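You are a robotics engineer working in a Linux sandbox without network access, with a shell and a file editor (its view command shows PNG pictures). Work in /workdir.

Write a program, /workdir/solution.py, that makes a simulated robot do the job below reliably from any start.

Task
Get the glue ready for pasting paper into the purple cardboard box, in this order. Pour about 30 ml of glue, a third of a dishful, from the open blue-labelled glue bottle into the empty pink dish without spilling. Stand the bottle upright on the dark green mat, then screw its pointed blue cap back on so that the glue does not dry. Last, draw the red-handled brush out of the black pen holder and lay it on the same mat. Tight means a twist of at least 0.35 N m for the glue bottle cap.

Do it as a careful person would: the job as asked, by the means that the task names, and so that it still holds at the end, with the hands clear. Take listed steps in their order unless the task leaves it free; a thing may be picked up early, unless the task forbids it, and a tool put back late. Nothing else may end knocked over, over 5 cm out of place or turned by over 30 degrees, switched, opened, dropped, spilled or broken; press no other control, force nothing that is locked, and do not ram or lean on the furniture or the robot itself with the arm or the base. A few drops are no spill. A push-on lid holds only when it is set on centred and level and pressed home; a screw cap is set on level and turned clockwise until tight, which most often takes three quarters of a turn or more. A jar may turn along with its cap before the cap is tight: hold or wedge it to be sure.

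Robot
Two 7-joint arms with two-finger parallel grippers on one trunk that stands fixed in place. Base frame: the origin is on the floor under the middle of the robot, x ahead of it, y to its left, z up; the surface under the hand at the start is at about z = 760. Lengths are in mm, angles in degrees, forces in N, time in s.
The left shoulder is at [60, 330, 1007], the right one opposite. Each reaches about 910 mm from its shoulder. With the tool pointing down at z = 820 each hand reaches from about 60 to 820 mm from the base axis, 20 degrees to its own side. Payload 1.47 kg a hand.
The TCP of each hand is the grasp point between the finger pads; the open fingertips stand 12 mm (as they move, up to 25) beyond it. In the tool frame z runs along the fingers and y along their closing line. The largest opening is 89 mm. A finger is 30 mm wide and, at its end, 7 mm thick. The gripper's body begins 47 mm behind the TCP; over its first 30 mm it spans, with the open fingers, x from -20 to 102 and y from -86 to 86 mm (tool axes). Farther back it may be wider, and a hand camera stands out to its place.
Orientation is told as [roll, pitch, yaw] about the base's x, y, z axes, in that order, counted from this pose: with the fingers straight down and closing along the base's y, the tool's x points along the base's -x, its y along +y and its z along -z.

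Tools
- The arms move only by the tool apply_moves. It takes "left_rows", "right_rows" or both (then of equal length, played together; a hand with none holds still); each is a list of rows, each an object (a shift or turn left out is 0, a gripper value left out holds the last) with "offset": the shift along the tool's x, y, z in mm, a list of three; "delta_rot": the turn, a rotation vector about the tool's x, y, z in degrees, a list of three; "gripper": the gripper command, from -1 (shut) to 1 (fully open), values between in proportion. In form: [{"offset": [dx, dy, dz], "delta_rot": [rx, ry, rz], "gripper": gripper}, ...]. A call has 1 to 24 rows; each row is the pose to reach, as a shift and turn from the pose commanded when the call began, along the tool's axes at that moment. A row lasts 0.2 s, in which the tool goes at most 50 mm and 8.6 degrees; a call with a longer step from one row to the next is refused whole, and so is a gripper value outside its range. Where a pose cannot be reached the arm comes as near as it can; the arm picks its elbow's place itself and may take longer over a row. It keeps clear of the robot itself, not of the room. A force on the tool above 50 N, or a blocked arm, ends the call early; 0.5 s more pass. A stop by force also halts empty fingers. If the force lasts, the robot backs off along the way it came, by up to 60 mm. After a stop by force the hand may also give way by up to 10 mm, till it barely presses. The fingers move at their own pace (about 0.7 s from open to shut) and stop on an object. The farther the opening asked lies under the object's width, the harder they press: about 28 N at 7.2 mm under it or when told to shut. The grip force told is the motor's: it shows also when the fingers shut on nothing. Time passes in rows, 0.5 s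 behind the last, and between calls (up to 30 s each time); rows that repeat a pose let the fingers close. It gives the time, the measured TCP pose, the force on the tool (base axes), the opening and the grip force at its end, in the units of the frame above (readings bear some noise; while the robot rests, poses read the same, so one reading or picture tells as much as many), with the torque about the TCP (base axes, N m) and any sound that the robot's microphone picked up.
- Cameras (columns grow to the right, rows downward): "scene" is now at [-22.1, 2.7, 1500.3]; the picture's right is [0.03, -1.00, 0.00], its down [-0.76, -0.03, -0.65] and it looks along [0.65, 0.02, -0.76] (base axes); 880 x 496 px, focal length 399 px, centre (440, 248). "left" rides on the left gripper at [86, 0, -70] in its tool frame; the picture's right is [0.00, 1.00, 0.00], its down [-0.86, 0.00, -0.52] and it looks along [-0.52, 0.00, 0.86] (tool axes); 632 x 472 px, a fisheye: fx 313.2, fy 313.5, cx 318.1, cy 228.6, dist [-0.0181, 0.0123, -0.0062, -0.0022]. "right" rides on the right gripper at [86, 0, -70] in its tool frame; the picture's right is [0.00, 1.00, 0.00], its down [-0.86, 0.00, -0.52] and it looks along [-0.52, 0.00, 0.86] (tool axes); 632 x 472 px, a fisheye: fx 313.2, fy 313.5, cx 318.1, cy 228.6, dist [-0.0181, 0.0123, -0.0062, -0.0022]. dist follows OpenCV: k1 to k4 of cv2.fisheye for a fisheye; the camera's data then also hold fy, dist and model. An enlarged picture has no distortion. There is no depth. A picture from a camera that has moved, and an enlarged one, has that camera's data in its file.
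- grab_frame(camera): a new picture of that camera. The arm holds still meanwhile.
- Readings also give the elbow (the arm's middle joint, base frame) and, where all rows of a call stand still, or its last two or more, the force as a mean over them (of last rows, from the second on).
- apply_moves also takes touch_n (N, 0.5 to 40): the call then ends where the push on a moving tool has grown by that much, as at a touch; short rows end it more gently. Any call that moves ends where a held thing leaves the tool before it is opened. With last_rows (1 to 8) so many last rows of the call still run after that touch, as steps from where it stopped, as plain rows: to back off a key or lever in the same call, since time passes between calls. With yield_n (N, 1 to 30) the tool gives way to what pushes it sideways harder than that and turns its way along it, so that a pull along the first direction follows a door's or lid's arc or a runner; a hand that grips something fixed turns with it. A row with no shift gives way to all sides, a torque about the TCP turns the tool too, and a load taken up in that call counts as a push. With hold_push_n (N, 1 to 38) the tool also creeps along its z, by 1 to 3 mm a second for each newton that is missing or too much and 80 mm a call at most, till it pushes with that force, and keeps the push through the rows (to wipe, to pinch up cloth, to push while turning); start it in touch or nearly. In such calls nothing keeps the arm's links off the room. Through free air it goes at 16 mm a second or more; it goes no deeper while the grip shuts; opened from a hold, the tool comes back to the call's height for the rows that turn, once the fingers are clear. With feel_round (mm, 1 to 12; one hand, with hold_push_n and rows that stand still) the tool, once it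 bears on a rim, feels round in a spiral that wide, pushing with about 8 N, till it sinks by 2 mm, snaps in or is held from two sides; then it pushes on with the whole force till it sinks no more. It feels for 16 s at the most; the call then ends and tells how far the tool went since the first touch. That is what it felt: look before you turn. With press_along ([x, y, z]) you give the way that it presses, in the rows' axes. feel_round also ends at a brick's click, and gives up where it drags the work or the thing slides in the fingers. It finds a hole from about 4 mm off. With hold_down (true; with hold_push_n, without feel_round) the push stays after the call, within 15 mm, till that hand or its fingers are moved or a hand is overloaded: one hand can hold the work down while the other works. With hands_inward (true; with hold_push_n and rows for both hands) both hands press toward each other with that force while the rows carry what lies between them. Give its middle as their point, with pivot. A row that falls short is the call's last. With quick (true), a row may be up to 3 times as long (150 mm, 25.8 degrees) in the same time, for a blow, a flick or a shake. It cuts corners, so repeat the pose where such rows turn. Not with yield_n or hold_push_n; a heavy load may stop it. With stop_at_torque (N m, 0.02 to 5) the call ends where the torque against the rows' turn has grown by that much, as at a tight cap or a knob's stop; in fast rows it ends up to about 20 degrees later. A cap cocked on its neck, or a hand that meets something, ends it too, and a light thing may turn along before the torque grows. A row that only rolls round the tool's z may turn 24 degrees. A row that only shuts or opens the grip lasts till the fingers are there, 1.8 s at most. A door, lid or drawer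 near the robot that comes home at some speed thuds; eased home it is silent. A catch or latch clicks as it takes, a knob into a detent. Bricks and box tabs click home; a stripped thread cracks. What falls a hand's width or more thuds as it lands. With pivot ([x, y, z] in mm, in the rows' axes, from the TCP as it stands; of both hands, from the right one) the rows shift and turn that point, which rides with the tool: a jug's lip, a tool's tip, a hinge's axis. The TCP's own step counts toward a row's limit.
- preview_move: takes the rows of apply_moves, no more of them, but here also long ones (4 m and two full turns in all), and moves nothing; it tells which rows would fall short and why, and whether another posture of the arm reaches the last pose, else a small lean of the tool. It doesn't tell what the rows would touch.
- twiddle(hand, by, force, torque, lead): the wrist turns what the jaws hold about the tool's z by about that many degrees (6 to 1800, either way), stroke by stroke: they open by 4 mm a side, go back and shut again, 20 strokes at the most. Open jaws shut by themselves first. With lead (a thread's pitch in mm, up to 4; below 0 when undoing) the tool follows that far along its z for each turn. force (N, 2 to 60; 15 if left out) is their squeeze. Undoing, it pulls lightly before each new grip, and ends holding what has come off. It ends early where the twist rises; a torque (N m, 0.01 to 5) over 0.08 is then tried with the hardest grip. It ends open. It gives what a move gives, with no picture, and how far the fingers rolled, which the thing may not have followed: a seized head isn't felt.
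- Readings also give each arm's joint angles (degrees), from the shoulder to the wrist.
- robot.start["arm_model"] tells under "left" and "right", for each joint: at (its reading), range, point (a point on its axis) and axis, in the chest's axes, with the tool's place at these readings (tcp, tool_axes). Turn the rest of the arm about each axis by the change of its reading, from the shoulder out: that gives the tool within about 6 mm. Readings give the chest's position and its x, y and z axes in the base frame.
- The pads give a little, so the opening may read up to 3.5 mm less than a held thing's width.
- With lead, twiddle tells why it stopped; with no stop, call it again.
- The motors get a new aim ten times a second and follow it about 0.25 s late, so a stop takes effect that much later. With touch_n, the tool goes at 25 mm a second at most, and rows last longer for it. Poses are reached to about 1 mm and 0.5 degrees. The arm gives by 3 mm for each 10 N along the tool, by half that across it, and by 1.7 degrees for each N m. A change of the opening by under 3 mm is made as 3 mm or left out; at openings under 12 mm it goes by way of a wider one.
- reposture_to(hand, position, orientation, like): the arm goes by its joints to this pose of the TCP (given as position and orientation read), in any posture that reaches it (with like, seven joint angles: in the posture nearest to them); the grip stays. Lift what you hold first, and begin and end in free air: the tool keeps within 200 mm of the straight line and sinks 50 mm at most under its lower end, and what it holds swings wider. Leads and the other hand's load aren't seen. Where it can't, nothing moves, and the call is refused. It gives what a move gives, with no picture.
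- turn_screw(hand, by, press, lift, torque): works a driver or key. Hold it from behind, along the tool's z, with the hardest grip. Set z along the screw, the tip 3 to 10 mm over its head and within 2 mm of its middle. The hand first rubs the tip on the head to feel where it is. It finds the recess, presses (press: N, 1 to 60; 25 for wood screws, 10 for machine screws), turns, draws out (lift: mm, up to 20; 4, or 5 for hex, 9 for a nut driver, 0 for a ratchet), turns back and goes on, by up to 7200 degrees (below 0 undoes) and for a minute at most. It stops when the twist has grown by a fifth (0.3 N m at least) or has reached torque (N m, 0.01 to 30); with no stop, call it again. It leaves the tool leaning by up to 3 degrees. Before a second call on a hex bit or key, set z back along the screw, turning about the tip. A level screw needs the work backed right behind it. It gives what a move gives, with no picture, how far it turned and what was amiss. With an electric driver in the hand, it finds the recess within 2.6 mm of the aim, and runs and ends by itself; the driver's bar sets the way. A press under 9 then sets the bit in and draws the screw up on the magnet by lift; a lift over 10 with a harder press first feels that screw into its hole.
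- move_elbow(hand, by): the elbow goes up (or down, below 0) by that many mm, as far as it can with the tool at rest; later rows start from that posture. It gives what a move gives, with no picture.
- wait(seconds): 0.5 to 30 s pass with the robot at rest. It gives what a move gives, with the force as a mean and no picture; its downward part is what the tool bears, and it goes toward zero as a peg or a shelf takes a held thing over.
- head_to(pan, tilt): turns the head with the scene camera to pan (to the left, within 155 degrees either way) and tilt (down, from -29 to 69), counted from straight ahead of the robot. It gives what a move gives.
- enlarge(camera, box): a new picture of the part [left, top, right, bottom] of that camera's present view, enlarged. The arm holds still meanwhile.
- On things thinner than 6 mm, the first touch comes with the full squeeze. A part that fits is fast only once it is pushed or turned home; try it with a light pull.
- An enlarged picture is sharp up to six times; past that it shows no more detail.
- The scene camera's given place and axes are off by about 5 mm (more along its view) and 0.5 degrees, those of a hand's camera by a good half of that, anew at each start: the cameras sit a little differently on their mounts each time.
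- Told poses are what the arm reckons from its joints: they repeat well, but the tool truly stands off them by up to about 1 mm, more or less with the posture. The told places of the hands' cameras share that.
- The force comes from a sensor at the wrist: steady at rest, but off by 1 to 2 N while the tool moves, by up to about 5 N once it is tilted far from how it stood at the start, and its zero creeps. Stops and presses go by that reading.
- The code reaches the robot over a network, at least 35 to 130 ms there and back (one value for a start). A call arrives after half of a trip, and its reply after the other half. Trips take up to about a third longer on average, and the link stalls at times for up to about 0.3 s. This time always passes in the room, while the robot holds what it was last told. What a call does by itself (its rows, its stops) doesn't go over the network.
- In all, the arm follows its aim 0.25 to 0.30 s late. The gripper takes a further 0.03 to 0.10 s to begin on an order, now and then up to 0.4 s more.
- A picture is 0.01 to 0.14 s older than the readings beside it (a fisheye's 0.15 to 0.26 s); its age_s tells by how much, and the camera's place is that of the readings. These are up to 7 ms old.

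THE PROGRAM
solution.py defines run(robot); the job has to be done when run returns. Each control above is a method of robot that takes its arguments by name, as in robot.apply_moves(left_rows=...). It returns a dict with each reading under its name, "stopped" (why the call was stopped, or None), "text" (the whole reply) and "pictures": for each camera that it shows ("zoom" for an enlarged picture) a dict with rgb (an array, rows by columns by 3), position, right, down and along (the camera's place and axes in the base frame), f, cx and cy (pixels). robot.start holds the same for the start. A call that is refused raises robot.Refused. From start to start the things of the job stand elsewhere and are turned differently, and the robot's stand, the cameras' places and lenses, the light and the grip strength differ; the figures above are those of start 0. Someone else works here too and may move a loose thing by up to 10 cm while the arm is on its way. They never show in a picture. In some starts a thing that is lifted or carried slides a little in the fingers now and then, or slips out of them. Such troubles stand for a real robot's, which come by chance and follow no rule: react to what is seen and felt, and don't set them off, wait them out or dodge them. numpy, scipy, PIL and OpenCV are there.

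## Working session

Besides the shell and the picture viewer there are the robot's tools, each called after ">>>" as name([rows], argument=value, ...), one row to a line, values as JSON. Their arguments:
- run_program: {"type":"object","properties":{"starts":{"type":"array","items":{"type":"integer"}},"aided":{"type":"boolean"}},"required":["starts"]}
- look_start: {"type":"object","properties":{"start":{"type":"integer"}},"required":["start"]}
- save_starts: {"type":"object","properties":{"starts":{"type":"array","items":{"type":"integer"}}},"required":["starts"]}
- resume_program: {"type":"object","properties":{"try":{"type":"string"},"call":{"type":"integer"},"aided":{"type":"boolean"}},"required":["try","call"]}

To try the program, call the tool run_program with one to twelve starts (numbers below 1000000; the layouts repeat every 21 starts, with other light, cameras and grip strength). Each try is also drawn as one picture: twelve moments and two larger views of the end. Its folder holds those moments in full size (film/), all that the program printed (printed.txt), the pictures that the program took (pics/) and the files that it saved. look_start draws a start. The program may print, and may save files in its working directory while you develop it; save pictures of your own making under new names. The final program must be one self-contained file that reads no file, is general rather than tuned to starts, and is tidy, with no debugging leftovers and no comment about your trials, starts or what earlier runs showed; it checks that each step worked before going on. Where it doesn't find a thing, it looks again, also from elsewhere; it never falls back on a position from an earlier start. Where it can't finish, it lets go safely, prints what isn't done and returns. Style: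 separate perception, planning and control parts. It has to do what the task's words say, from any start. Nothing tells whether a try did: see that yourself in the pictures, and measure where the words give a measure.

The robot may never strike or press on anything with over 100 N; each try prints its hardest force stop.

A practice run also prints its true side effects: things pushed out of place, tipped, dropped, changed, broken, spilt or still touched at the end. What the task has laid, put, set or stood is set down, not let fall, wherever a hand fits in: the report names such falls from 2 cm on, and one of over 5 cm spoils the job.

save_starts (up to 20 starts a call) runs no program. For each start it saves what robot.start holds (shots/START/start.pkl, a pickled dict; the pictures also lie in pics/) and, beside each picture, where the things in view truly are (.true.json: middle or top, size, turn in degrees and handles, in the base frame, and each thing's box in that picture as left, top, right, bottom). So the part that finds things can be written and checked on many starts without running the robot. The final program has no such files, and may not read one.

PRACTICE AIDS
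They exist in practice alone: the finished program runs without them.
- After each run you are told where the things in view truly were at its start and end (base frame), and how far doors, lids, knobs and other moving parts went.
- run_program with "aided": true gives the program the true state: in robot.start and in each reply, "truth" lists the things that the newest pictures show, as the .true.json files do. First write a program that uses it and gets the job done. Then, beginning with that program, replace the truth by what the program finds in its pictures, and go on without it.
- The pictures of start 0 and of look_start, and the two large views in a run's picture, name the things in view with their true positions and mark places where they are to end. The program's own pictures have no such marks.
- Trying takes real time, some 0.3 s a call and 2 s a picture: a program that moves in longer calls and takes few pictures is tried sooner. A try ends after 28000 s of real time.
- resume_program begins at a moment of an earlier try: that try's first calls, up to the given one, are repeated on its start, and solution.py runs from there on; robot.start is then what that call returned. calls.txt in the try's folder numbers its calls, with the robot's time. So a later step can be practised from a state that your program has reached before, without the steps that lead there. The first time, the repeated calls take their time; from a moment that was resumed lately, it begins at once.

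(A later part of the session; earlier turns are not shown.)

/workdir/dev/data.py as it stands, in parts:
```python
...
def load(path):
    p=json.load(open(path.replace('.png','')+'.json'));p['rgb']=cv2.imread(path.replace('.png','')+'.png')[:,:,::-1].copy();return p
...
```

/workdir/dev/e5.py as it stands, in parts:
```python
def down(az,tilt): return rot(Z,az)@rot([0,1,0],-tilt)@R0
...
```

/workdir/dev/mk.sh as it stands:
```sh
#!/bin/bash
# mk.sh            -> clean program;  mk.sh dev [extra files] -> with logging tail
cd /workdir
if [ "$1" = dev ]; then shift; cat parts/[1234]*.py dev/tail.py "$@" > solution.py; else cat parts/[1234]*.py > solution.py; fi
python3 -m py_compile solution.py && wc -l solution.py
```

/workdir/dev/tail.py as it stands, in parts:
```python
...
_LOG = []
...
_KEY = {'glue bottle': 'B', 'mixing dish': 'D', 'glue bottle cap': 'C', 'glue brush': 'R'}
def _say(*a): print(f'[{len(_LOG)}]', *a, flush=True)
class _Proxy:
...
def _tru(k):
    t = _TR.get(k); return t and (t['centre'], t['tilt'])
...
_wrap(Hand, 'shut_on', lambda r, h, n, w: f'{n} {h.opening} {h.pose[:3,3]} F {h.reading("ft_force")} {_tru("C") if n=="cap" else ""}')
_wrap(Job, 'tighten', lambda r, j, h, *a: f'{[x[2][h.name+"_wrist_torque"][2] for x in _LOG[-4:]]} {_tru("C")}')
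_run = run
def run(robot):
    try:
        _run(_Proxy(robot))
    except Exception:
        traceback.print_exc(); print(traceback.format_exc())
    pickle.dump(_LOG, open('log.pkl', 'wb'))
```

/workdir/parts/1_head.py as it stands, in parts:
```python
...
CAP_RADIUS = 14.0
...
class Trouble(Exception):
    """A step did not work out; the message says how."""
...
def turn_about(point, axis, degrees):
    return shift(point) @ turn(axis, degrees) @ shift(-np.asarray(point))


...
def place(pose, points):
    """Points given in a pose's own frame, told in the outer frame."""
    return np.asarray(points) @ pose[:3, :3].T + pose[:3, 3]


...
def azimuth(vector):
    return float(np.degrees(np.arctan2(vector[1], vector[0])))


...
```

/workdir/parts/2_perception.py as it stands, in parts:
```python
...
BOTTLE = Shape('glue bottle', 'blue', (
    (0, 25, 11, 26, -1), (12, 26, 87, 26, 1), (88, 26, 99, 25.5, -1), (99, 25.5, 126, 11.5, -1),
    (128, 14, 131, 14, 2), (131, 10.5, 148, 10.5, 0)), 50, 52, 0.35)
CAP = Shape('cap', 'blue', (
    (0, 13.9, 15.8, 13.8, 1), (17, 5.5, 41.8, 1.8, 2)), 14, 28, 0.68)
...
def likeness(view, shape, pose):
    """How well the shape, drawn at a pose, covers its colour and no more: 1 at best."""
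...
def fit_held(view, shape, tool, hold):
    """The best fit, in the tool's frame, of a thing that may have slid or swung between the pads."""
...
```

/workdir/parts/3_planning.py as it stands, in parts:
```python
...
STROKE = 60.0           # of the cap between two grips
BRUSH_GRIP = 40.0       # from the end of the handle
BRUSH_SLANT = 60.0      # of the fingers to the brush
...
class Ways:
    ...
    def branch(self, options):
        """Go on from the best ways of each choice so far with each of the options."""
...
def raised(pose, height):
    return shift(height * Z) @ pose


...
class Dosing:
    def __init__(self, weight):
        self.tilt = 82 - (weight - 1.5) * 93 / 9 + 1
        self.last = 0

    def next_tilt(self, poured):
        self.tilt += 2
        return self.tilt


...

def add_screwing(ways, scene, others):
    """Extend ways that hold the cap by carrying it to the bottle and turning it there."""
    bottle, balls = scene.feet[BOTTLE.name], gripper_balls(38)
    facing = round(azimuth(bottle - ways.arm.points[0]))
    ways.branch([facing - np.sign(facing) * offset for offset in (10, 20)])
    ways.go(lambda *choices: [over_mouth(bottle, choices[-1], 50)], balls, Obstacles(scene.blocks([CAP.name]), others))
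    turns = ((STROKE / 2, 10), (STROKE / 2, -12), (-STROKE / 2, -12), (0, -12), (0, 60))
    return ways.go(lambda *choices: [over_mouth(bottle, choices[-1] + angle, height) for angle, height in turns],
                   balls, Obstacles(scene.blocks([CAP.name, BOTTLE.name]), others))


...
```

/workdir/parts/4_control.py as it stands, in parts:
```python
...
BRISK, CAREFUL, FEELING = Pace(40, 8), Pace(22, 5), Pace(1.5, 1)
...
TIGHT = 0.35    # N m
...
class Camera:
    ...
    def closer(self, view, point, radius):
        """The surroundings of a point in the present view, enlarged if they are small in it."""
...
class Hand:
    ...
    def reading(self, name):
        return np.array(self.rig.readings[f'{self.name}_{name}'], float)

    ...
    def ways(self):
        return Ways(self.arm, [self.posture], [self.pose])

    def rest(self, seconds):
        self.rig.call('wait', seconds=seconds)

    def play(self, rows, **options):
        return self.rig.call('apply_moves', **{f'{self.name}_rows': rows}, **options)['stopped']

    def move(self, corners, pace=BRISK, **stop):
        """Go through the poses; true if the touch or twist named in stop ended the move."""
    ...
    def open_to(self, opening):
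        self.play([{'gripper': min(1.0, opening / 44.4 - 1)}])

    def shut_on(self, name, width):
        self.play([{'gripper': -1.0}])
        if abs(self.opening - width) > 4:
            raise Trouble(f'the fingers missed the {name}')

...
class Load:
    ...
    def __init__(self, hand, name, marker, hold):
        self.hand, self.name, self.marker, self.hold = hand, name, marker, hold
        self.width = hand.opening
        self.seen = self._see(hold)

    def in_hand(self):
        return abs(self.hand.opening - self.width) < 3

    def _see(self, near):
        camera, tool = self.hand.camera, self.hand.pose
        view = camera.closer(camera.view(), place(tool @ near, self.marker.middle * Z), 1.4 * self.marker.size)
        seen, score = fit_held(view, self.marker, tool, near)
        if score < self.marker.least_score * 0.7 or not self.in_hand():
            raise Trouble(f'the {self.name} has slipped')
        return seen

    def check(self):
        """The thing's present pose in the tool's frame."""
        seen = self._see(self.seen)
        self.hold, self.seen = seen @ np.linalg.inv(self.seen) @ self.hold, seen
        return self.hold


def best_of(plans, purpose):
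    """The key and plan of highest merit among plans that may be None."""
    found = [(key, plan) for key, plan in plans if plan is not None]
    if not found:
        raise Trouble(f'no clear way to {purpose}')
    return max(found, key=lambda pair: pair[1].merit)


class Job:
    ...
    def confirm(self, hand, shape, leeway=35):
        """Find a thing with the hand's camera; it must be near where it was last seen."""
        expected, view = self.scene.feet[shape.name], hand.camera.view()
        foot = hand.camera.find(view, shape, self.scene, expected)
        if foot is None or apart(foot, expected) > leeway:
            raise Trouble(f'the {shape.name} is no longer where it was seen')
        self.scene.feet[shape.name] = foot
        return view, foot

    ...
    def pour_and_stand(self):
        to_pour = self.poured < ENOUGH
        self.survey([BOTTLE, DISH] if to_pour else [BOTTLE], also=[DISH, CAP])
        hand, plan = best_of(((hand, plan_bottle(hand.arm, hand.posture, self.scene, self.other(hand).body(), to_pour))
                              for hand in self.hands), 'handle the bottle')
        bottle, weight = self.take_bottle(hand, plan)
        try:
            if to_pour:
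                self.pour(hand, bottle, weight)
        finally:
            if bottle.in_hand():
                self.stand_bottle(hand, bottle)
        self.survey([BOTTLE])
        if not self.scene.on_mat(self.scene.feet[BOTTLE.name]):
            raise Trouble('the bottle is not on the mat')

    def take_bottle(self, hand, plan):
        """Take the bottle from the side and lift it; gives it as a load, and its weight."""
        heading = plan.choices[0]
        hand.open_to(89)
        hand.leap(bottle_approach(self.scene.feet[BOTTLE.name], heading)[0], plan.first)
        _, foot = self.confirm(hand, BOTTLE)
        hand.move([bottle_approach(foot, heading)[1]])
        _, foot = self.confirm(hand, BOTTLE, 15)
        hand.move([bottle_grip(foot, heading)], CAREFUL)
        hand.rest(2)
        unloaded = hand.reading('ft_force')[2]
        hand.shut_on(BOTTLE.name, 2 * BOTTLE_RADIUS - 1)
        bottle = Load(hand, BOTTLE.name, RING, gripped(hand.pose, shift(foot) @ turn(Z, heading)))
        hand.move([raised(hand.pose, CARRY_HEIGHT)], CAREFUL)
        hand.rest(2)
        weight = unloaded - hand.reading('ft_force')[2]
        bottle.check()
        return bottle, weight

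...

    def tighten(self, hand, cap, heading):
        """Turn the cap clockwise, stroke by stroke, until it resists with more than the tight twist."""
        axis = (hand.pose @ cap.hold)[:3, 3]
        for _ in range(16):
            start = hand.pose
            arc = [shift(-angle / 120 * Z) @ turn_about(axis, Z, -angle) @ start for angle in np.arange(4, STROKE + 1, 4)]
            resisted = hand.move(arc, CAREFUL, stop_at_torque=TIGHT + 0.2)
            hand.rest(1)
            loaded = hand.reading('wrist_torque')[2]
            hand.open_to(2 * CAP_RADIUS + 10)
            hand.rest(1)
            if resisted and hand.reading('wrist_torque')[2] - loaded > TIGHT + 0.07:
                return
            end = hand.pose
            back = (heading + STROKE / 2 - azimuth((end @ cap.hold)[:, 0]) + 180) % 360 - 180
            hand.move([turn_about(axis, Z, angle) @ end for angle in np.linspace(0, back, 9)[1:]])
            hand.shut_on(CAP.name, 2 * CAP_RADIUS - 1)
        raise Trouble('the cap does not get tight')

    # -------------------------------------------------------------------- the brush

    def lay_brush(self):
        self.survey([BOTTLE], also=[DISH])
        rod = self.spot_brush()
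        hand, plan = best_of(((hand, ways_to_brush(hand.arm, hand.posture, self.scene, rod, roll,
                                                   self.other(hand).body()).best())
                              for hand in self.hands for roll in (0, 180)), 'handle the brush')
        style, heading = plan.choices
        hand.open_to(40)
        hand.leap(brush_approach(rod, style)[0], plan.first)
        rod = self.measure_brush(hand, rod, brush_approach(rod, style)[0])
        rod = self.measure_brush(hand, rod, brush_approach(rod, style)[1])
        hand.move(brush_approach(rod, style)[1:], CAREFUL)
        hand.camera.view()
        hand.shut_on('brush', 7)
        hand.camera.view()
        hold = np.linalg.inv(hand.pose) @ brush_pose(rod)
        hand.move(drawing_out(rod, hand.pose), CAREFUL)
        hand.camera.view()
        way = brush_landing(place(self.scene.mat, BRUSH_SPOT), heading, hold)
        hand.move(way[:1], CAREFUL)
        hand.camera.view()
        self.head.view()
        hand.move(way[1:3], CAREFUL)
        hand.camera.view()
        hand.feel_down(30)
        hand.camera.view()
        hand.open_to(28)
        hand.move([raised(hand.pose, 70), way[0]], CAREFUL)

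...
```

View /workdir/view/a.png

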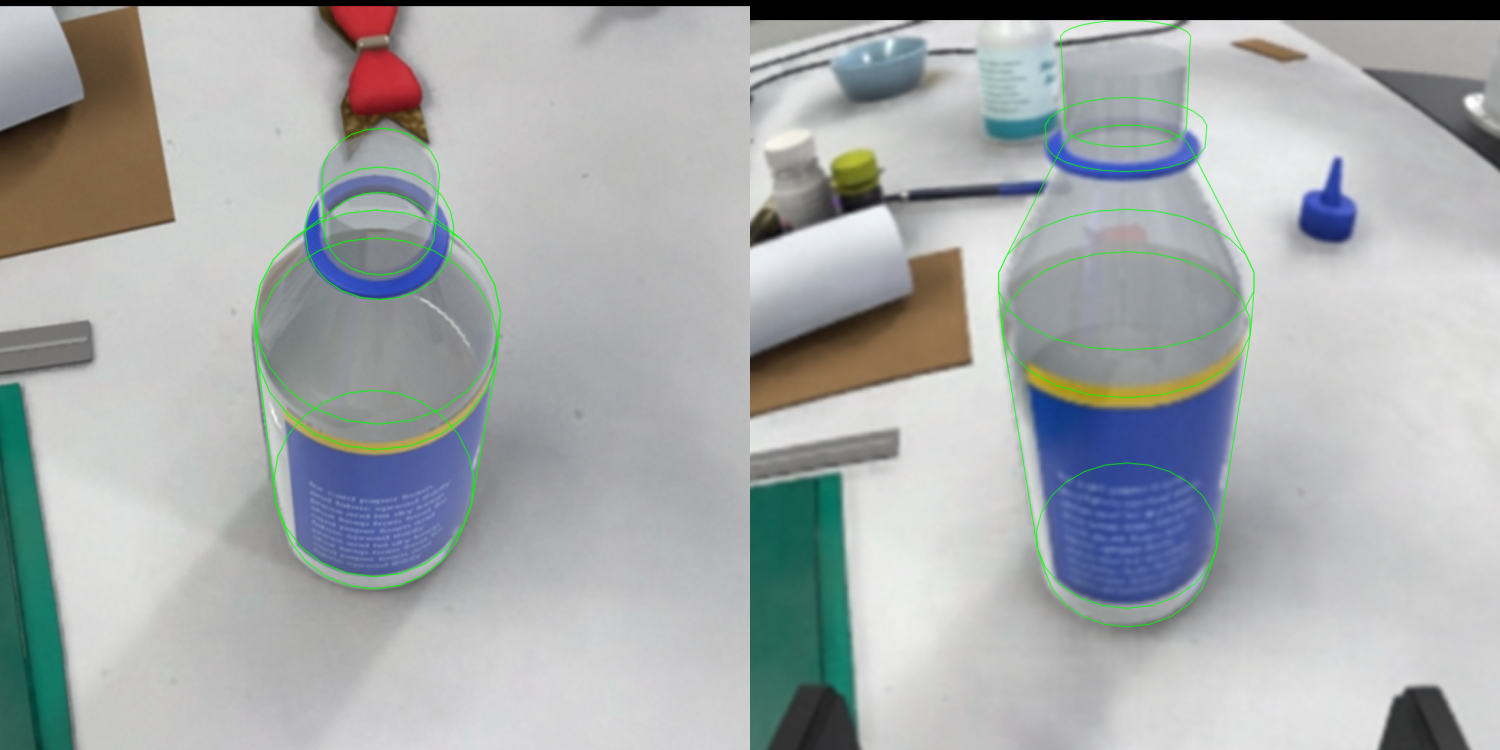

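```bash
cd /workdir; python3 - <<'E'
p='/workdir/parts/4_control.py';s=open(p).read()
s=s.replace('''        _, foot = self.confirm(hand, BOTTLE, 15)
''','''        self.confirm(hand, BOTTLE, 14)
''')
a=s.index("        self.width = hand.opening\n");b=s.index("def best_of(")
s=s[:a]+'''        self.width = hand.opening
        self.seen = hold
        self.seen = self._see(0)

    def in_hand(self):
        return abs(self.hand.opening - self.width) < 3

    def _see(self, doubt):
        camera, tool = self.hand.camera, self.hand.pose
        view = camera.closer(camera.view(), place(tool @ self.seen, self.marker.middle * Z), 1.4 * self.marker.size)
        seen, score = fit_held(view, self.marker, tool, self.seen)
        if score < self.marker.least_score * 0.7 or not self.in_hand():
            raise Trouble(f'the {self.name} has slipped')
        return seen if score > likeness(view, self.marker, tool @ self.seen) + doubt else self.seen

    def check(self):
        """The thing's present pose in the tool's frame."""
        seen = self._see(0.18)
        self.hold, self.seen = seen @ np.linalg.inv(self.seen) @ self.hold, seen
        return self.hold


'''+s[b:]
a=s.index("    def tighten(");b=s.index("    # -------------------------------------------------------------------- the brush")
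s=s[:a]+'''    def tighten(self, hand, cap, heading):
        """Turn the cap clockwise, stroke by stroke, until it bears more than the tight twist."""
        axis = (hand.pose @ cap.hold)[:3, 3]
        for _ in range(14):
            slack, twist = hand.twist(), 0.0
            if hand.move(screwing(hand.pose, axis, STROKE), CAREFUL, stop_at_torque=TIGHT / 2):
                for _ in range(24):
                    hand.move(screwing(hand.pose, axis, 0.7))
                    twist = max(twist, slack - hand.twist())
                    if twist > TIGHT + 0.12:
                        break
            hand.open_to(2 * CAP_RADIUS + 10)
            if twist > TIGHT + 0.04:
                return twist
            end = hand.pose
            back = (heading + STROKE / 2 - azimuth((end @ cap.hold)[:, 0]) + 180) % 360 - 180
            hand.move([turn_about(axis, Z, angle) @ end for angle in np.linspace(0, back, 9)[1:]])
            hand.shut_on(CAP.name, 2 * CAP_RADIUS - 1)
        raise Trouble('the cap does not get tight')

'''+s[b:]
s=s.replace('''    def play(self, rows''','''    def twist(self):
        """The torque on the resting hand about the upright."""
        self.rest(0.5)
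        return self.reading('wrist_torque')[2]

    def play(self, rows''')
s=s.replace('''        hand.camera.view()
        hand.shut_on('brush', 7)
        hand.camera.view()
''','''        hand.shut_on('brush', 9)
        hand.camera.view()
''')
s=s.replace('''        self.head.view()
        hand.move(way[1:3], CAREFUL)
        hand.camera.view()
''','''        hand.move(way[1:3], CAREFUL)
''')
open(p,'w').write(s)
p='/workdir/parts/3_planning.py';s=open(p).read()
s=s.replace('''def add_screwing(''','''def screwing(pose, axis, angle):
    """Poses that turn a cap clockwise about an upright axis and follow its thread down."""
    return [raised(turn_about(axis, Z, -part) @ pose, -part * THREAD_PITCH / 360)
            for part in np.linspace(0, angle, int(angle / 4) + 2)[1:]]


def add_screwing(''')
s=s.replace("BRUSH_GRIP = 40.0 ","THREAD_PITCH = 3.0\nBRUSH_GRIP = 40.0 ")
s=s.replace("facing = round(azimuth(bottle - ways.arm.points[0]))\n    ways.branch([facing - np.sign(facing) * offset for offset in (10, 20)])","facing = round(azimuth(bottle - ways.arm.points[0]))\n    ways.branch([facing + (offset if facing < 0 else -offset) for offset in (10, 20)])")
s=s.replace("self.tilt = 82 - (weight - 1.5) * 93 / 9 + 1","self.tilt = 81.5 - (weight - 1.8) * 93 / 9")
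s=s.replace("        self.tilt += 2\n","        self.tilt += 2 if poured < 18 else 1\n")
open(p,'w').write(s)
p='/workdir/dev/tail.py';s=open(p).read()
s=s.replace("""f'{[x[2][h.name+"_wrist_torque"][2] for x in _LOG[-4:]]} {_tru("C")}'""","""f'{r:.2f} {[x[2][h.name+"_wrist_torque"][2] for x in _LOG[-12:] if x[0]=="wait"]} {_tru("C")}'""")
s=s.replace("""def _say(*a): print(f'[{len(_LOG)}]', *a, flush=True)""","""_OUT = []
def _say(*a): _OUT.append(' '.join(map(str, (f'[{len(_LOG)}]',) + a)))
_print = print
def print(*a): _say('>>>', *a); _print(f'[{len(_LOG)}]', *a)""")
s=s.replace("traceback.print_exc(); print(traceback.format_exc())","print(traceback.format_exc())")
s+="    open('dev.txt', 'w').write('\\n'.join(_OUT) + '\\n')\n"
open(p,'w').write(s)
E
dev/mk.sh dev
```

```text
1524 solution.py
```

>>> run_program(starts=[1,2,3,4,5,6,7,8,9,10,11,12], aided=true)

```text
start 1: the program ran to its end; ended at 1011 s after 890 calls; force stops 0; side effects: none; picture: runs/015_start1/film.png
truly, at the start (base frame, mm): glue bottle middle [421.0, 162.0, 834.0], turned -20.0 degrees; mixing dish middle [369.0, 6.0, 777.0], turned -10.0 degrees; craft mat middle [779.0, 186.0, 764.0], turned -90.0 degrees; glue brush middle [816.0, -207.0, 851.0], turned 0.0 degrees; alcohol bottle cap middle [510.0, -290.0, 863.0], turned -100.0 degrees; glue bottle cap middle [380.0, -130.0, 781.0], turned -90.0 degrees; bow middle [489.0, -112.0, 765.0], turned -95.0 degrees; stirring stick middle [490.0, 260.0, 761.0], turned -93.0 degrees; alcohol bottle middle [510.0, -290.0, 814.0], turned -100.0 degrees; lime paint cap middle [604.0, -177.0, 806.0], turned 140.0 degrees; white paint cap middle [632.0, -179.0, 824.0], turned 130.0 degrees; burnisher middle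 [555.0, 253.0, 764.0], turned -86.0 degrees; paint bottle middle [604.0, -177.0, 784.0], turned 140.0 degrees; pen middle [559.0, -214.0, 763.0], turned 164.0 degrees; paint bottle middle [632.0, -179.0, 793.0], turned 130.0 degrees
truly, at the end (base frame, mm): glue bottle middle [670.0, 126.0, 839.0], turned -65.0 degrees; mixing dish middle [369.0, 6.0, 777.0], turned -10.0 degrees; craft mat middle [779.0, 186.0, 764.0], turned -90.0 degrees; glue brush middle [816.0, -207.0, 851.0], turned 0.0 degrees; cardboard scrap middle [270.0, -450.0, 762.0], turned -65.0 degrees; alcohol bottle cap middle [510.0, -290.0, 863.0], turned -100.0 degrees; alcohol bottle middle [510.0, -290.0, 814.0], turned -100.0 degrees; lid panel middle [544.0, 550.0, 762.0], turned -90.0 degrees; glue gun cord middle [539.0, -612.0, 765.0]
[711] Trouble: the cap does not get tight
[749] Trouble: cannot find the cap
[784] Trouble: cannot find the cap
[818] Trouble: cannot find the cap
[853] Trouble: cannot find the cap
[888] Trouble: cannot find the cap
[890] Not done: screw the cap on; lay the brush on the mat

start 2: the program ran to its end; ended at 988 s after 927 calls; force stops 0; side effects: none; picture: runs/015_start2/film.png
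truly, at the start (base frame, mm): glue bottle middle [344.0, -155.0, 834.0], turned 75.0 degrees; mixing dish middle [240.0, 110.0, 777.0], turned 158.0 degrees; craft mat middle [779.0, 87.0, 764.0], turned -90.0 degrees; glue brush middle [816.0, -306.0, 851.0], turned 0.0 degrees; alcohol bottle cap middle [510.0, -390.0, 863.0], turned -100.0 degrees; alcohol bottle middle [510.0, -390.0, 814.0], turned -100.0 degrees; glue bottle cap middle [380.0, -230.0, 781.0], turned -90.0 degrees; lime paint cap middle [604.0, -277.0, 806.0], turned 140.0 degrees; white paint cap middle [632.0, -279.0, 824.0], turned 130.0 degrees; pen middle [559.0, -314.0, 763.0], turned 164.0 degrees; stirring stick middle [490.0, 160.0, 761.0], turned -93.0 degrees; bow middle [489.0, -212.0, 765.0], turned -95.0 degrees; paint bottle middle [604.0, -277.0, 784.0], turned 140.0 degrees; burnisher middle [555.0, 153.0, 764.0], turned -86.0 degrees; paint bottle middle [632.0, -279.0, 793.0], turned 130.0 degrees; plastic palette middle [652.0, -327.0, 761.0], turned -90.0 degrees
truly, at the end (base frame, mm): glue bottle middle [667.0, 37.0, 839.0], turned 120.0 degrees; mixing dish middle [240.0, 110.0, 777.0], turned 158.0 degrees; craft mat middle [779.0, 87.0, 764.0], turned -90.0 degrees; glue brush middle [816.0, -306.0, 851.0], turned 0.0 degrees; alcohol bottle cap middle [510.0, -390.0, 863.0], turned -100.0 degrees; cardboard scrap middle [270.0, -550.0, 762.0], turned -65.0 degrees; alcohol bottle middle [510.0, -390.0, 814.0], turned -100.0 degrees; lid panel middle [544.0, 450.0, 762.0], turned -90.0 degrees
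[734] Trouble: the cap does not get tight
[776] Trouble: cannot find the cap
[813] Trouble: cannot find the cap
[850] Trouble: cannot find the cap
[887] Trouble: cannot find the cap
[925] Trouble: cannot find the cap
[927] Not done: screw the cap on; lay the brush on the mat

start 3: the program ran to its end; ended at 481 s after 361 calls; force stops 0; side effects: none; picture: runs/015_start3/film.png
truly, at the start (base frame, mm): glue bottle middle [298.0, -124.0, 834.0], turned 86.0 degrees; mixing dish middle [338.0, 7.0, 777.0], turned -15.0 degrees; craft mat middle [779.0, 86.0, 764.0], turned -90.0 degrees; glue brush middle [816.0, -307.0, 851.0], turned 0.0 degrees; alcohol bottle cap middle [510.0, -390.0, 863.0], turned -100.0 degrees; glue bottle cap middle [380.0, -230.0, 781.0], turned -90.0 degrees; alcohol bottle middle [510.0, -390.0, 814.0], turned -100.0 degrees; lime paint cap middle [604.0, -277.0, 806.0], turned 140.0 degrees; bow middle [489.0, -212.0, 765.0], turned -95.0 degrees; white paint cap middle [632.0, -279.0, 824.0], turned 130.0 degrees; pen middle [559.0, -314.0, 763.0], turned 164.0 degrees; paint bottle middle [604.0, -277.0, 784.0], turned 140.0 degrees; paint bottle middle [632.0, -279.0, 793.0], turned 130.0 degrees; cardboard offcut middle [649.0, -209.0, 761.0], turned -90.0 degrees; rolled paper middle [672.0, -210.0, 781.0], its own corners [[756.0, -168.0, 793.0], [755.0, -223.0, 790.0], [595.0, -263.0, 787.0], [601.0, -224.0, 801.0]], 26% lying open; plastic palette middle [652.0, -327.0, 761.0], turned -90.0 degrees
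truly, at the end (base frame, mm): glue bottle middle [669.0, 29.0, 839.0], turned 145.0 degrees; mixing dish middle [338.0, 7.0, 777.0], turned -15.0 degrees; craft mat middle [779.0, 86.0, 764.0], turned -90.0 degrees; glue brush middle [816.0, -307.0, 851.0], turned 0.0 degrees; alcohol bottle cap middle [510.0, -390.0, 863.0], turned -100.0 degrees; cardboard scrap middle [270.0, -550.0, 762.0], turned -65.0 degrees; alcohol bottle middle [510.0, -390.0, 814.0], turned -100.0 degrees; lid panel middle [544.0, 450.0, 762.0], turned -90.0 degrees
[102] Trouble: the dish is no longer where it was seen
[197] Trouble: the bottle is no longer where it was seen
[233] Trouble: cannot find the cap
[264] Trouble: cannot find the cap
[296] Trouble: cannot find the cap
[327] Trouble: cannot find the cap
[359] Trouble: cannot find the cap
[361] Not done: screw the cap on; lay the brush on the mat

start 4: the program ran to its end; ended at 955 s after 839 calls; force stops 0; side effects: none; picture: runs/015_start4/film.png
truly, at the start (base frame, mm): glue bottle middle [530.0, 72.0, 834.0], turned 7.0 degrees; mixing dish middle [345.0, 93.0, 777.0], turned 54.0 degrees; craft mat middle [779.0, 186.0, 764.0], turned -90.0 degrees; glue brush middle [816.0, -207.0, 851.0], turned 0.0 degrees; alcohol bottle cap middle [510.0, -290.0, 863.0], turned -100.0 degrees; glue bottle cap middle [380.0, -130.0, 781.0], turned -90.0 degrees; stirring stick middle [490.0, 260.0, 761.0], turned -93.0 degrees; bow middle [489.0, -112.0, 765.0], turned -95.0 degrees; alcohol bottle middle [510.0, -290.0, 814.0], turned -100.0 degrees; lime paint cap middle [604.0, -177.0, 806.0], turned 140.0 degrees; burnisher middle [555.0, 253.0, 764.0], turned -86.0 degrees; white paint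 cap middle [632.0, -179.0, 824.0], turned 130.0 degrees; pen middle [559.0, -214.0, 763.0], turned 164.0 degrees; paint bottle middle [604.0, -177.0, 784.0], turned 140.0 degrees; foam strip middle [614.0, 237.0, 761.0], turned 84.0 degrees; paint bottle middle [632.0, -179.0, 793.0], turned 130.0 degrees
truly, at the end (base frame, mm): glue bottle middle [663.0, 130.0, 839.0], turned -20.0 degrees; mixing dish middle [345.0, 93.0, 777.0], turned 54.0 degrees; craft mat middle [779.0, 186.0, 764.0], turned -90.0 degrees; glue brush middle [816.0, -207.0, 851.0], turned 0.0 degrees; cardboard scrap middle [270.0, -450.0, 762.0], turned -65.0 degrees; alcohol bottle cap middle [510.0, -290.0, 863.0], turned -100.0 degrees; alcohol bottle middle [510.0, -290.0, 814.0], turned -100.0 degrees; lid panel middle [544.0, 550.0, 762.0], turned -90.0 degrees; glue gun cord middle [539.0, -612.0, 765.0]
[711] Trouble: the cap does not get tight
[741] Trouble: cannot find the cap
[765] Trouble: cannot find the cap
[789] Trouble: cannot find the cap
[813] Trouble: cannot find the cap
[837] Trouble: cannot find the cap
[839] Not done: screw the cap on; lay the brush on the mat

start 5: the program ran to its end; ended at 1011 s after 897 calls; force stops 0; side effects: none; picture: runs/015_start5/film.png
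truly, at the start (base frame, mm): glue bottle middle [459.0, 71.0, 834.0], turned -128.0 degrees; mixing dish middle [402.0, 230.0, 777.0], turned -3.0 degrees; craft mat middle [829.0, 136.0, 764.0], turned -90.0 degrees; glue brush middle [866.0, -257.0, 851.0], turned 0.0 degrees; glue bottle cap middle [430.0, -180.0, 781.0], turned -90.0 degrees; alcohol bottle cap middle [560.0, -340.0, 863.0], turned -100.0 degrees; bow middle [539.0, -162.0, 765.0], turned -95.0 degrees; stirring stick middle [540.0, 210.0, 761.0], turned -93.0 degrees; alcohol bottle middle [560.0, -340.0, 814.0], turned -100.0 degrees; burnisher middle [605.0, 203.0, 764.0], turned -86.0 degrees; lime paint cap middle [654.0, -227.0, 806.0], turned 140.0 degrees; white paint cap middle [682.0, -229.0, 824.0], turned 130.0 degrees; pen middle [609.0, -264.0, 763.0], turned 164.0 degrees; paint bottle middle [654.0, -227.0, 784.0], turned 140.0 degrees
truly, at the end (base frame, mm): glue bottle middle [721.0, 79.0, 839.0], turned -74.0 degrees; mixing dish middle [402.0, 230.0, 777.0], turned -3.0 degrees; craft mat middle [829.0, 136.0, 764.0], turned -90.0 degrees; glue brush middle [866.0, -257.0, 851.0], turned 0.0 degrees; cardboard scrap middle [320.0, -500.0, 762.0], turned -65.0 degrees; alcohol bottle cap middle [560.0, -340.0, 863.0], turned -100.0 degrees; alcohol bottle middle [560.0, -340.0, 814.0], turned -100.0 degrees
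[725] Trouble: the cap does not get tight
[763] Trouble: cannot find the cap
[797] Trouble: cannot find the cap
[830] Trouble: cannot find the cap
[864] Trouble: cannot find the cap
[895] Trouble: cannot find the cap
[897] Not done: screw the cap on; lay the brush on the mat

start 6: the program ran to its end; ended at 913 s after 869 calls; force stops 0; side effects: none; picture: runs/015_start6/film.png
truly, at the start (base frame, mm): glue bottle middle [291.0, -107.0, 834.0], turned -26.0 degrees; mixing dish middle [358.0, 81.0, 777.0], turned -120.0 degrees; craft mat middle [779.0, 136.0, 764.0], turned -90.0 degrees; glue brush middle [816.0, -257.0, 851.0], turned 0.0 degrees; alcohol bottle cap middle [510.0, -340.0, 863.0], turned -100.0 degrees; glue bottle cap middle [380.0, -180.0, 781.0], turned -90.0 degrees; alcohol bottle middle [510.0, -340.0, 814.0], turned -100.0 degrees; bow middle [489.0, -162.0, 765.0], turned -95.0 degrees; lime paint cap middle [604.0, -227.0, 806.0], turned 140.0 degrees; white paint cap middle [632.0, -229.0, 824.0], turned 130.0 degrees; pen middle [559.0, -264.0, 763.0], turned 164.0 degrees; paint bottle middle [604.0, -227.0, 784.0], turned 140.0 degrees; paint bottle middle [632.0, -229.0, 793.0], turned 130.0 degrees; cardboard offcut middle [649.0, -159.0, 761.0], turned -90.0 degrees; stirring stick middle [490.0, 210.0, 761.0], turned -93.0 degrees; rolled paper middle [672.0, -160.0, 781.0], its own corners [[756.0, -118.0, 793.0], [755.0, -173.0, 790.0], [595.0, -213.0, 787.0], [601.0, -174.0, 801.0]], 26% lying open
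truly, at the end (base frame, mm): glue bottle middle [667.0, 72.0, 839.0], turned 58.0 degrees; mixing dish middle [358.0, 81.0, 777.0], turned -120.0 degrees; craft mat middle [779.0, 136.0, 764.0], turned -90.0 degrees; glue brush middle [816.0, -257.0, 851.0], turned 0.0 degrees; alcohol bottle cap middle [510.0, -340.0, 863.0], turned -100.0 degrees; cardboard scrap middle [270.0, -500.0, 762.0], turned -65.0 degrees; alcohol bottle middle [510.0, -340.0, 814.0], turned -100.0 degrees; lid panel middle [544.0, 500.0, 762.0], turned -90.0 degrees
[713] Trouble: the cap does not get tight
[748] Trouble: cannot find the cap
[778] Trouble: cannot find the cap
[808] Trouble: cannot find the cap
[838] Trouble: cannot find the cap
[867] Trouble: cannot find the cap
[869] Not done: screw the cap on; lay the brush on the mat

start 7: the program ran to its end; ended at 445 s after 308 calls; force stops 0; side effects: none; picture: runs/015_start7/film.png
truly, at the start (base frame, mm): glue bottle middle [560.0, 40.0, 834.0], turned 33.0 degrees; mixing dish middle [463.0, 258.0, 777.0], turned 64.0 degrees; craft mat middle [829.0, 186.0, 764.0], turned -90.0 degrees; glue brush middle [866.0, -207.0, 851.0], turned 0.0 degrees; alcohol bottle cap middle [560.0, -290.0, 863.0], turned -100.0 degrees; glue bottle cap middle [430.0, -130.0, 781.0], turned -90.0 degrees; alcohol bottle middle [560.0, -290.0, 814.0], turned -100.0 degrees; bow middle [539.0, -112.0, 765.0], turned -95.0 degrees; lime paint cap middle [654.0, -177.0, 806.0], turned 140.0 degrees; white paint cap middle [682.0, -179.0, 824.0], turned 130.0 degrees; pen middle [609.0, -214.0, 763.0], turned 164.0 degrees; paint bottle middle [654.0, -177.0, 784.0], turned 140.0 degrees; paint bottle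 middle [682.0, -179.0, 793.0], turned 130.0 degrees; cardboard offcut middle [699.0, -109.0, 761.0], turned -90.0 degrees; plastic palette middle [702.0, -227.0, 761.0], turned -90.0 degrees; rolled paper middle [722.0, -110.0, 781.0], its own corners [[806.0, -68.0, 793.0], [805.0, -123.0, 790.0], [645.0, -163.0, 787.0], [651.0, -124.0, 801.0]], 26% lying open
truly, at the end (base frame, mm): glue bottle middle [719.0, 127.0, 839.0], turned 48.0 degrees; mixing dish middle [463.0, 258.0, 777.0], turned 64.0 degrees; craft mat middle [829.0, 186.0, 764.0], turned -90.0 degrees; glue brush middle [866.0, -207.0, 851.0], turned 0.0 degrees; cardboard scrap middle [320.0, -450.0, 762.0], turned -65.0 degrees; alcohol bottle cap middle [560.0, -290.0, 863.0], turned -100.0 degrees; alcohol bottle middle [560.0, -290.0, 814.0], turned -100.0 degrees
[22] Trouble: stopped in row 3 (left hand): the held thing left the tool; the commanded pose is now the measured one
[168] Trouble: stopped in row 7 (left hand): the held thing left the tool; the commanded pose is now the measured one
[191] Trouble: the cap is no longer where it was seen
[215] Trouble: the cap is no longer where it was seen
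[238] Trouble: the cap is no longer where it was seen
[271] Trouble: the cap is no longer where it was seen
[304] Trouble: the cap is no longer where it was seen
[308] Not done: screw the cap on; lay the brush on the mat

start 8: the program ran to its end; ended at 916 s after 859 calls; force stops 0; side effects: none; picture: runs/015_start8/film.png
truly, at the start (base frame, mm): glue bottle middle [356.0, -182.0, 834.0], turned 170.0 degrees; mixing dish middle [304.0, 189.0, 777.0], turned -40.0 degrees; craft mat middle [829.0, 137.0, 764.0], turned -90.0 degrees; glue brush middle [866.0, -256.0, 851.0], turned 0.0 degrees; alcohol bottle cap middle [560.0, -340.0, 863.0], turned -100.0 degrees; alcohol bottle middle [560.0, -340.0, 814.0], turned -100.0 degrees; glue bottle cap middle [430.0, -180.0, 781.0], turned -90.0 degrees; pen middle [609.0, -264.0, 763.0], turned 164.0 degrees; cardboard scrap middle [320.0, -500.0, 762.0], turned -65.0 degrees; lime paint cap middle [654.0, -227.0, 806.0], turned 140.0 degrees; white paint cap middle [682.0, -229.0, 824.0], turned 130.0 degrees; bow middle [539.0, -162.0, 765.0], turned -95.0 degrees; paint bottle middle [654.0, -227.0, 784.0], turned 140.0 degrees; glue dish middle [650.0, -500.0, 777.0], turned -90.0 degrees; paint bottle middle [682.0, -229.0, 793.0], turned 130.0 degrees; plastic palette middle [702.0, -277.0, 761.0], turned -90.0 degrees
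truly, at the end (base frame, mm): glue bottle middle [721.0, 91.0, 839.0], turned -150.0 degrees; mixing dish middle [304.0, 189.0, 777.0], turned -40.0 degrees; craft mat middle [829.0, 137.0, 764.0], turned -90.0 degrees; glue brush middle [866.0, -256.0, 851.0], turned 0.0 degrees; cardboard scrap middle [320.0, -500.0, 762.0], turned -65.0 degrees; alcohol bottle cap middle [560.0, -340.0, 863.0], turned -100.0 degrees; alcohol bottle middle [560.0, -340.0, 814.0], turned -100.0 degrees
[713] Trouble: the cap does not get tight
[747] Trouble: cannot find the cap
[775] Trouble: cannot find the cap
[802] Trouble: cannot find the cap
[830] Trouble: cannot find the cap
[857] Trouble: cannot find the cap
[859] Not done: screw the cap on; lay the brush on the mat

start 9: the program ran to its end; ended at 961 s after 880 calls; force stops 0; side effects: none; picture: runs/015_start9/film.png
truly, at the start (base frame, mm): glue bottle middle [547.0, -12.0, 834.0], turned -144.0 degrees; mixing dish middle [450.0, 193.0, 777.0], turned -47.0 degrees; craft mat middle [829.0, 137.0, 764.0], turned -90.0 degrees; glue brush middle [866.0, -256.0, 851.0], turned 0.0 degrees; glue bottle cap middle [430.0, -180.0, 781.0], turned -90.0 degrees; alcohol bottle cap middle [560.0, -340.0, 863.0], turned -100.0 degrees; bow middle [539.0, -162.0, 765.0], turned -95.0 degrees; alcohol bottle middle [560.0, -340.0, 814.0], turned -100.0 degrees; lime paint cap middle [654.0, -227.0, 806.0], turned 140.0 degrees; white paint cap middle [682.0, -229.0, 824.0], turned 130.0 degrees; pen middle [609.0, -264.0, 763.0], turned 164.0 degrees; stirring stick middle [540.0, 210.0, 761.0], turned -93.0 degrees; paint bottle middle [654.0, -227.0, 784.0], turned 140.0 degrees
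truly, at the end (base frame, mm): glue bottle middle [717.0, 67.0, 839.0], turned -135.0 degrees; mixing dish middle [450.0, 193.0, 777.0], turned -47.0 degrees; craft mat middle [829.0, 137.0, 764.0], turned -90.0 degrees; glue brush middle [866.0, -256.0, 851.0], turned 0.0 degrees; cardboard scrap middle [320.0, -500.0, 762.0], turned -65.0 degrees; alcohol bottle cap middle [560.0, -340.0, 863.0], turned -100.0 degrees; alcohol bottle middle [560.0, -340.0, 814.0], turned -100.0 degrees
[736] Trouble: the cap does not get tight
[770] Trouble: cannot find the cap
[797] Trouble: cannot find the cap
[824] Trouble: cannot find the cap
[851] Trouble: cannot find the cap
[878] Trouble: cannot find the cap
[880] Not done: screw the cap on; lay the brush on the mat

start 10: the program ran to its end; ended at 642 s after 336 calls; force stops 0; side effects: none; picture: runs/015_start10/film.png
truly, at the start (base frame, mm): glue bottle middle [445.0, -259.0, 834.0], turned -164.0 degrees; mixing dish middle [318.0, 225.0, 777.0], turned 65.0 degrees; craft mat middle [779.0, 137.0, 764.0], turned -90.0 degrees; glue brush middle [816.0, -256.0, 851.0], turned 0.0 degrees; alcohol bottle cap middle [510.0, -340.0, 863.0], turned -100.0 degrees; alcohol bottle middle [510.0, -340.0, 814.0], turned -100.0 degrees; white paint cap middle [632.0, -229.0, 824.0], turned 130.0 degrees; lime paint cap middle [604.0, -227.0, 806.0], turned 140.0 degrees; pen middle [559.0, -264.0, 763.0], turned 164.0 degrees; paint bottle middle [604.0, -227.0, 784.0], turned 140.0 degrees; paint bottle middle [632.0, -229.0, 793.0], turned 130.0 degrees; glue bottle cap middle [380.0, -180.0, 781.0], turned -90.0 degrees; glue dish middle [600.0, -500.0, 777.0], turned -90.0 degrees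; bow middle [489.0, -162.0, 765.0], turned -95.0 degrees; plastic palette middle [652.0, -277.0, 761.0], turned -90.0 degrees; glitter glue tube middle [669.0, -266.0, 768.0], turned 71.0 degrees
truly, at the end (base frame, mm): glue bottle middle [667.0, 79.0, 839.0], turned -103.0 degrees; mixing dish middle [318.0, 225.0, 777.0], turned 65.0 degrees; craft mat middle [779.0, 137.0, 764.0], turned -90.0 degrees; glue brush middle [816.0, -256.0, 851.0], turned 0.0 degrees; alcohol bottle cap middle [510.0, -340.0, 863.0], turned -100.0 degrees; cardboard scrap middle [270.0, -500.0, 762.0], turned -65.0 degrees; alcohol bottle middle [510.0, -340.0, 814.0], turned -100.0 degrees; lid panel middle [544.0, 500.0, 762.0], turned -90.0 degrees
[92] Trouble: the dish is no longer where it was seen
[140] Trouble: the dish is no longer where it was seen
[188] Trouble: the dish is no longer where it was seen
[236] Trouble: the dish is no longer where it was seen
[284] Trouble: the dish is no longer where it was seen
[332] Trouble: the dish is no longer where it was seen
[336] Not done: pour the glue and stand the bottle on the mat; screw the cap on; lay the brush on the mat

start 11: the program ran to its end; ended at 967 s after 854 calls; force stops 0; side effects: none; picture: runs/015_start11/film.png
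truly, at the start (base frame, mm): glue bottle middle [530.0, 45.0, 834.0], turned 129.0 degrees; mixing dish middle [360.0, -47.0, 777.0], turned -168.0 degrees; craft mat middle [779.0, 136.0, 764.0], turned -90.0 degrees; glue brush middle [816.0, -257.0, 851.0], turned 0.0 degrees; glue bottle cap middle [380.0, -180.0, 781.0], turned -90.0 degrees; alcohol bottle cap middle [510.0, -340.0, 863.0], turned -100.0 degrees; stirring stick middle [490.0, 210.0, 761.0], turned -93.0 degrees; burnisher middle [555.0, 203.0, 764.0], turned -86.0 degrees; bow middle [489.0, -162.0, 765.0], turned -95.0 degrees; alcohol bottle middle [510.0, -340.0, 814.0], turned -100.0 degrees; lime paint cap middle [604.0, -227.0, 806.0], turned 140.0 degrees; foam strip middle [614.0, 187.0, 761.0], turned 84.0 degrees; white paint cap middle [632.0, -229.0, 824.0], turned 130.0 degrees; pen middle [559.0, -264.0, 763.0], turned 164.0 degrees; paint bottle middle [604.0, -227.0, 784.0], turned 140.0 degrees; paint bottle middle [632.0, -229.0, 793.0], turned 130.0 degrees
truly, at the end (base frame, mm): glue bottle middle [668.0, 84.0, 839.0], turned 160.0 degrees; mixing dish middle [360.0, -47.0, 777.0], turned -168.0 degrees; craft mat middle [779.0, 136.0, 764.0], turned -90.0 degrees; glue brush middle [816.0, -257.0, 851.0], turned 0.0 degrees; alcohol bottle cap middle [510.0, -340.0, 863.0], turned -100.0 degrees; cardboard scrap middle [270.0, -500.0, 762.0], turned -65.0 degrees; alcohol bottle middle [510.0, -340.0, 814.0], turned -100.0 degrees; lid panel middle [544.0, 500.0, 762.0], turned -90.0 degrees
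[703] Trouble: the cap does not get tight
[739] Trouble: cannot find the cap
[767] Trouble: cannot find the cap
[795] Trouble: cannot find the cap
[823] Trouble: cannot find the cap
[852] Trouble: cannot find the cap
[854] Not done: screw the cap on; lay the brush on the mat

start 12: the program ran to its end; ended at 630 s after 336 calls; force stops 0; side effects: none; picture: runs/015_start12/film.png
truly, at the start (base frame, mm): glue bottle middle [526.0, 16.0, 834.0], turned -123.0 degrees; mixing dish middle [369.0, 24.0, 777.0], turned 144.0 degrees; craft mat middle [829.0, 86.0, 764.0], turned -90.0 degrees; glue brush middle [866.0, -307.0, 851.0], turned 0.0 degrees; glue bottle cap middle [430.0, -230.0, 781.0], turned -90.0 degrees; alcohol bottle cap middle [560.0, -390.0, 863.0], turned -100.0 degrees; bow middle [539.0, -212.0, 765.0], turned -95.0 degrees; alcohol bottle middle [560.0, -390.0, 814.0], turned -100.0 degrees; lime paint cap middle [654.0, -277.0, 806.0], turned 140.0 degrees; pen middle [609.0, -314.0, 763.0], turned 164.0 degrees; white paint cap middle [682.0, -279.0, 824.0], turned 130.0 degrees; stirring stick middle [540.0, 160.0, 761.0], turned -93.0 degrees; paint bottle middle [654.0, -277.0, 784.0], turned 140.0 degrees; paint bottle middle [682.0, -279.0, 793.0], turned 130.0 degrees; burnisher middle [605.0, 153.0, 764.0], turned -86.0 degrees; cardboard offcut middle [699.0, -209.0, 761.0], turned -90.0 degrees
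truly, at the end (base frame, mm): glue bottle middle [716.0, 33.0, 839.0], turned -134.0 degrees; mixing dish middle [369.0, 24.0, 777.0], turned 144.0 degrees; craft mat middle [829.0, 86.0, 764.0], turned -90.0 degrees; glue brush middle [866.0, -307.0, 851.0], turned 0.0 degrees; cardboard scrap middle [320.0, -550.0, 762.0], turned -65.0 degrees; alcohol bottle cap middle [560.0, -390.0, 863.0], turned -100.0 degrees; alcohol bottle middle [560.0, -390.0, 814.0], turned -100.0 degrees; glue bottle cap middle [430.0, -230.0, 781.0], turned -90.0 degrees
[80] Trouble: the dish is no longer where it was seen
[142] Trouble: the dish is no longer where it was seen
[190] Trouble: the dish is no longer where it was seen
[237] Trouble: the dish is no longer where it was seen
[284] Trouble: the dish is no longer where it was seen
[332] Trouble: the dish is no longer where it was seen
[336] Not done: pour the glue and stand the bottle on the mat; screw the cap on; lay the brush on the mat
```

```bash
cd /workdir; python3 -c "
import pickle
L=pickle.load(open('runs/015_start1/log.pkl','rb'))
I=[i for i,x in enumerate(L) if 'stop_at_torque' in x[1] and x[2]['stopped']]
for i in range(I[0]-1,I[0]+22):
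    n,k,r=L[i]
    if n=='wait' or i==I[0]: print(i,n[:5],r['left_orientation'][2],r['left_wrist_torque'][2],[(t['yaw']) for t in r['truth'] if 'glue bottle' in t['name']],end=' | ')
print(L[I[0]+3][1])
"; for s in 1 2 3 4 5 6 7 8 9 10 11 12; do echo "$s: $(grep -E 'weight|next_tilt|glue_share' runs/015_start$s/dev.txt | sed -E 's/\[[0-9]+\] //; s/take_bottle //; s/glue_share (None|0\.[0-9]{0,3})[0-9]*/\1/; s/next_tilt poured [0-9.]+ //; s/\([0-9]+s\)//' | tr '\n' ' ' | tr -s ' ' | cut -c1-200)"; done; grep -h -E 'TEXT the|feel_down' runs/015_start{1,2,4,5,6,8,9,11}/dev.txt | grep -A1 -E ' 9[0-9][0-9]\.' | cut -c1-90 | grep -v '^--' | head -30
```

```text
181 wait -147.8 0.0 [-60.0, 104.0] | 182 apply -157.5 -0.22 [-59.0, 95.0] | 184 wait -158.0 -0.01 [-60.0, 94.0] | 186 wait -158.4 0.08 [-60.0, 94.0] | 188 wait -158.9 0.24 [-60.0, 93.0] | 190 wait -159.5 0.24 [-60.0, 93.0] | 192 wait -160.3 0.29 [-60.0, 92.0] | 194 wait -160.8 0.29 [-60.0, 91.0] | 196 wait -161.6 0.3 [-60.0, 91.0] | 198 wait -162.2 0.33 [-60.0, 90.0] | 200 wait -162.9 0.33 [-60.0, 90.0] | 202 wait -163.8 0.36 [-61.0, 89.0] | {'left_rows': [{'offset': [0.0008914907219832457, -0.06094091533944379, 0.005834895607335966], 'delta_rot': [-0.17644855077017946, -0.004729080728301891, 0.6773799116644726]}]}
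1: weight 1.70 0.0 -> 84.5 0.400 -> 85.5 0.489 -> 86.5 0.534 -> 87.5 0.568 
2: weight 1.80 0.0 -> 83.5 0.128 -> 85.5 0.382 -> 86.5 0.471 -> 87.5 0.536 -> 88.5 0.549 -> 89.5 0.571 
3: weight 1.90 0.0 -> 82.5 0.123 -> 84.5 0.278 -> 86.5 0.486 -> 87.5 0.503 -> 88.5 weight 1.40 0.567 
4: weight 1.80 0.0 -> 83.5 0.112 -> 85.5 0.429 -> 86.5 0.515 -> 87.5 0.557 
5: weight 1.80 0.0 -> 83.5 0.209 -> 85.5 0.442 -> 86.5 0.530 -> 87.5 0.549 -> 88.5 0.568 
6: weight 1.70 0.0 -> 84.5 0.239 -> 86.5 0.476 -> 87.5 0.541 -> 88.5 0.557 
7: weight 1.90 0.0 -> 82.5 0.057 -> 84.5 0.472 -> 85.5 0.517 -> 86.5 0.538 -> 87.5 0.561 
8: weight 1.60 0.0 -> 85.6 0.407 -> 86.6 0.515 -> 87.6 0.506 -> 88.6 0.570 
9: weight 2.00 0.0 -> 81.4 0.017 -> 83.4 0.233 -> 85.4 0.490 -> 86.4 0.506 -> 87.4 0.534 -> 88.4 0.565 
10: weight 1.60 0.0 -> 85.6 0.376 -> 86.6 0.481 -> 87.6 0.538 -> 88.6 weight 1.10 weight 1.20 weight 1.40 weight 1.30 weight 0.80 
11: weight 1.60 0.0 -> 85.6 0.283 -> 87.6 0.519 -> 88.6 0.579 
12: weight 1.90 0.0 -> 82.5 0.065 -> 84.5 0.306 -> 86.5 weight 1.50 0.509 -> 85.6 weight 1.20 weight 1.60 weight 1.20 weight 1.50 
[161] feel_down True [664.5 126.9 931.7] F [-1.2  0.5  0.7] 
[712] feel_down True [661.4 125.7 930.7] F [-0.3  0.4  0.7] 
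[716] feel_down True [661.2 126.3 826.7] F [0.8 0.2 1.5] 
[184] feel_down True [663.3  38.6 932.4] F [0.3 0.  0.7] 
[735] feel_down True [658.3  38.4 932.5] F [-0.1  1.2  1.7] 
[739] feel_down True [658.   37.9 827.5] F [-3.8 -1.6  0.9] 
[161] feel_down True [660.4 132.8 932.8] F [ 0.1 -0.3  0.1] 
[712] feel_down True [656.8 130.9 931.2] F [ 0.2  0.1 -0.1] 
[716] feel_down True [656.1 129.8 827.2] F [0.  0.8 0.5] 
[174] feel_down True [718.   80.5 942.9] F [0.7 0.2 1. ] 
[175] TEXT the left tool went since the first touch: [-3.2, -0.9, -10.2]
[726] feel_down True [711.6  78.5 931.2] F [1.  0.  1.1] 
[730] feel_down True [713.4  81.1 827.6] F [0.1 1.  0.3] 
[163] feel_down True [660.2  72.7 931.7] F [0.1 0.1 0.4] 
[714] feel_down True [656.6  71.3 930.2] F [-0.1  1.   0.5] 
[718] feel_down True [656.4  72.7 826.2] F [-0.5 -1.2  1.6] 
[163] feel_down True [715.   93.9 932.3] F [0.  0.  0.3] 
[714] feel_down True [712.4  92.4 932.3] F [-0.1  0.3  0.4] 
[718] feel_down True [711.2  92.2 827. ] F [ 0.  -0.9  1. ] 
[185] feel_down True [714.5  66.9 942.8] F [-0.5 -0.1  0.4] 
[186] TEXT the left tool went since the first touch: [-0.7, 2.5, -10.2]
[737] feel_down True [720.   67.  931.3] F [-0.3 -0.3  0.8] 
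[741] feel_down True [710.7  69.3 825.3] F [ 0.9 -2.1 -1. ] 
[152] feel_down True [662.3  85.4 942.6] F [-0.4  0.3  0.8] 
[153] TEXT the left tool went since the first touch: [-3.1, 2.1, -10.1]
[704] feel_down True [654.6  84.8 931.3] F [-1.1  1.5  0.7] 
[708] feel_down True [656.8  84.8 827.6] F [-1.6  0.3  2. ] 
```

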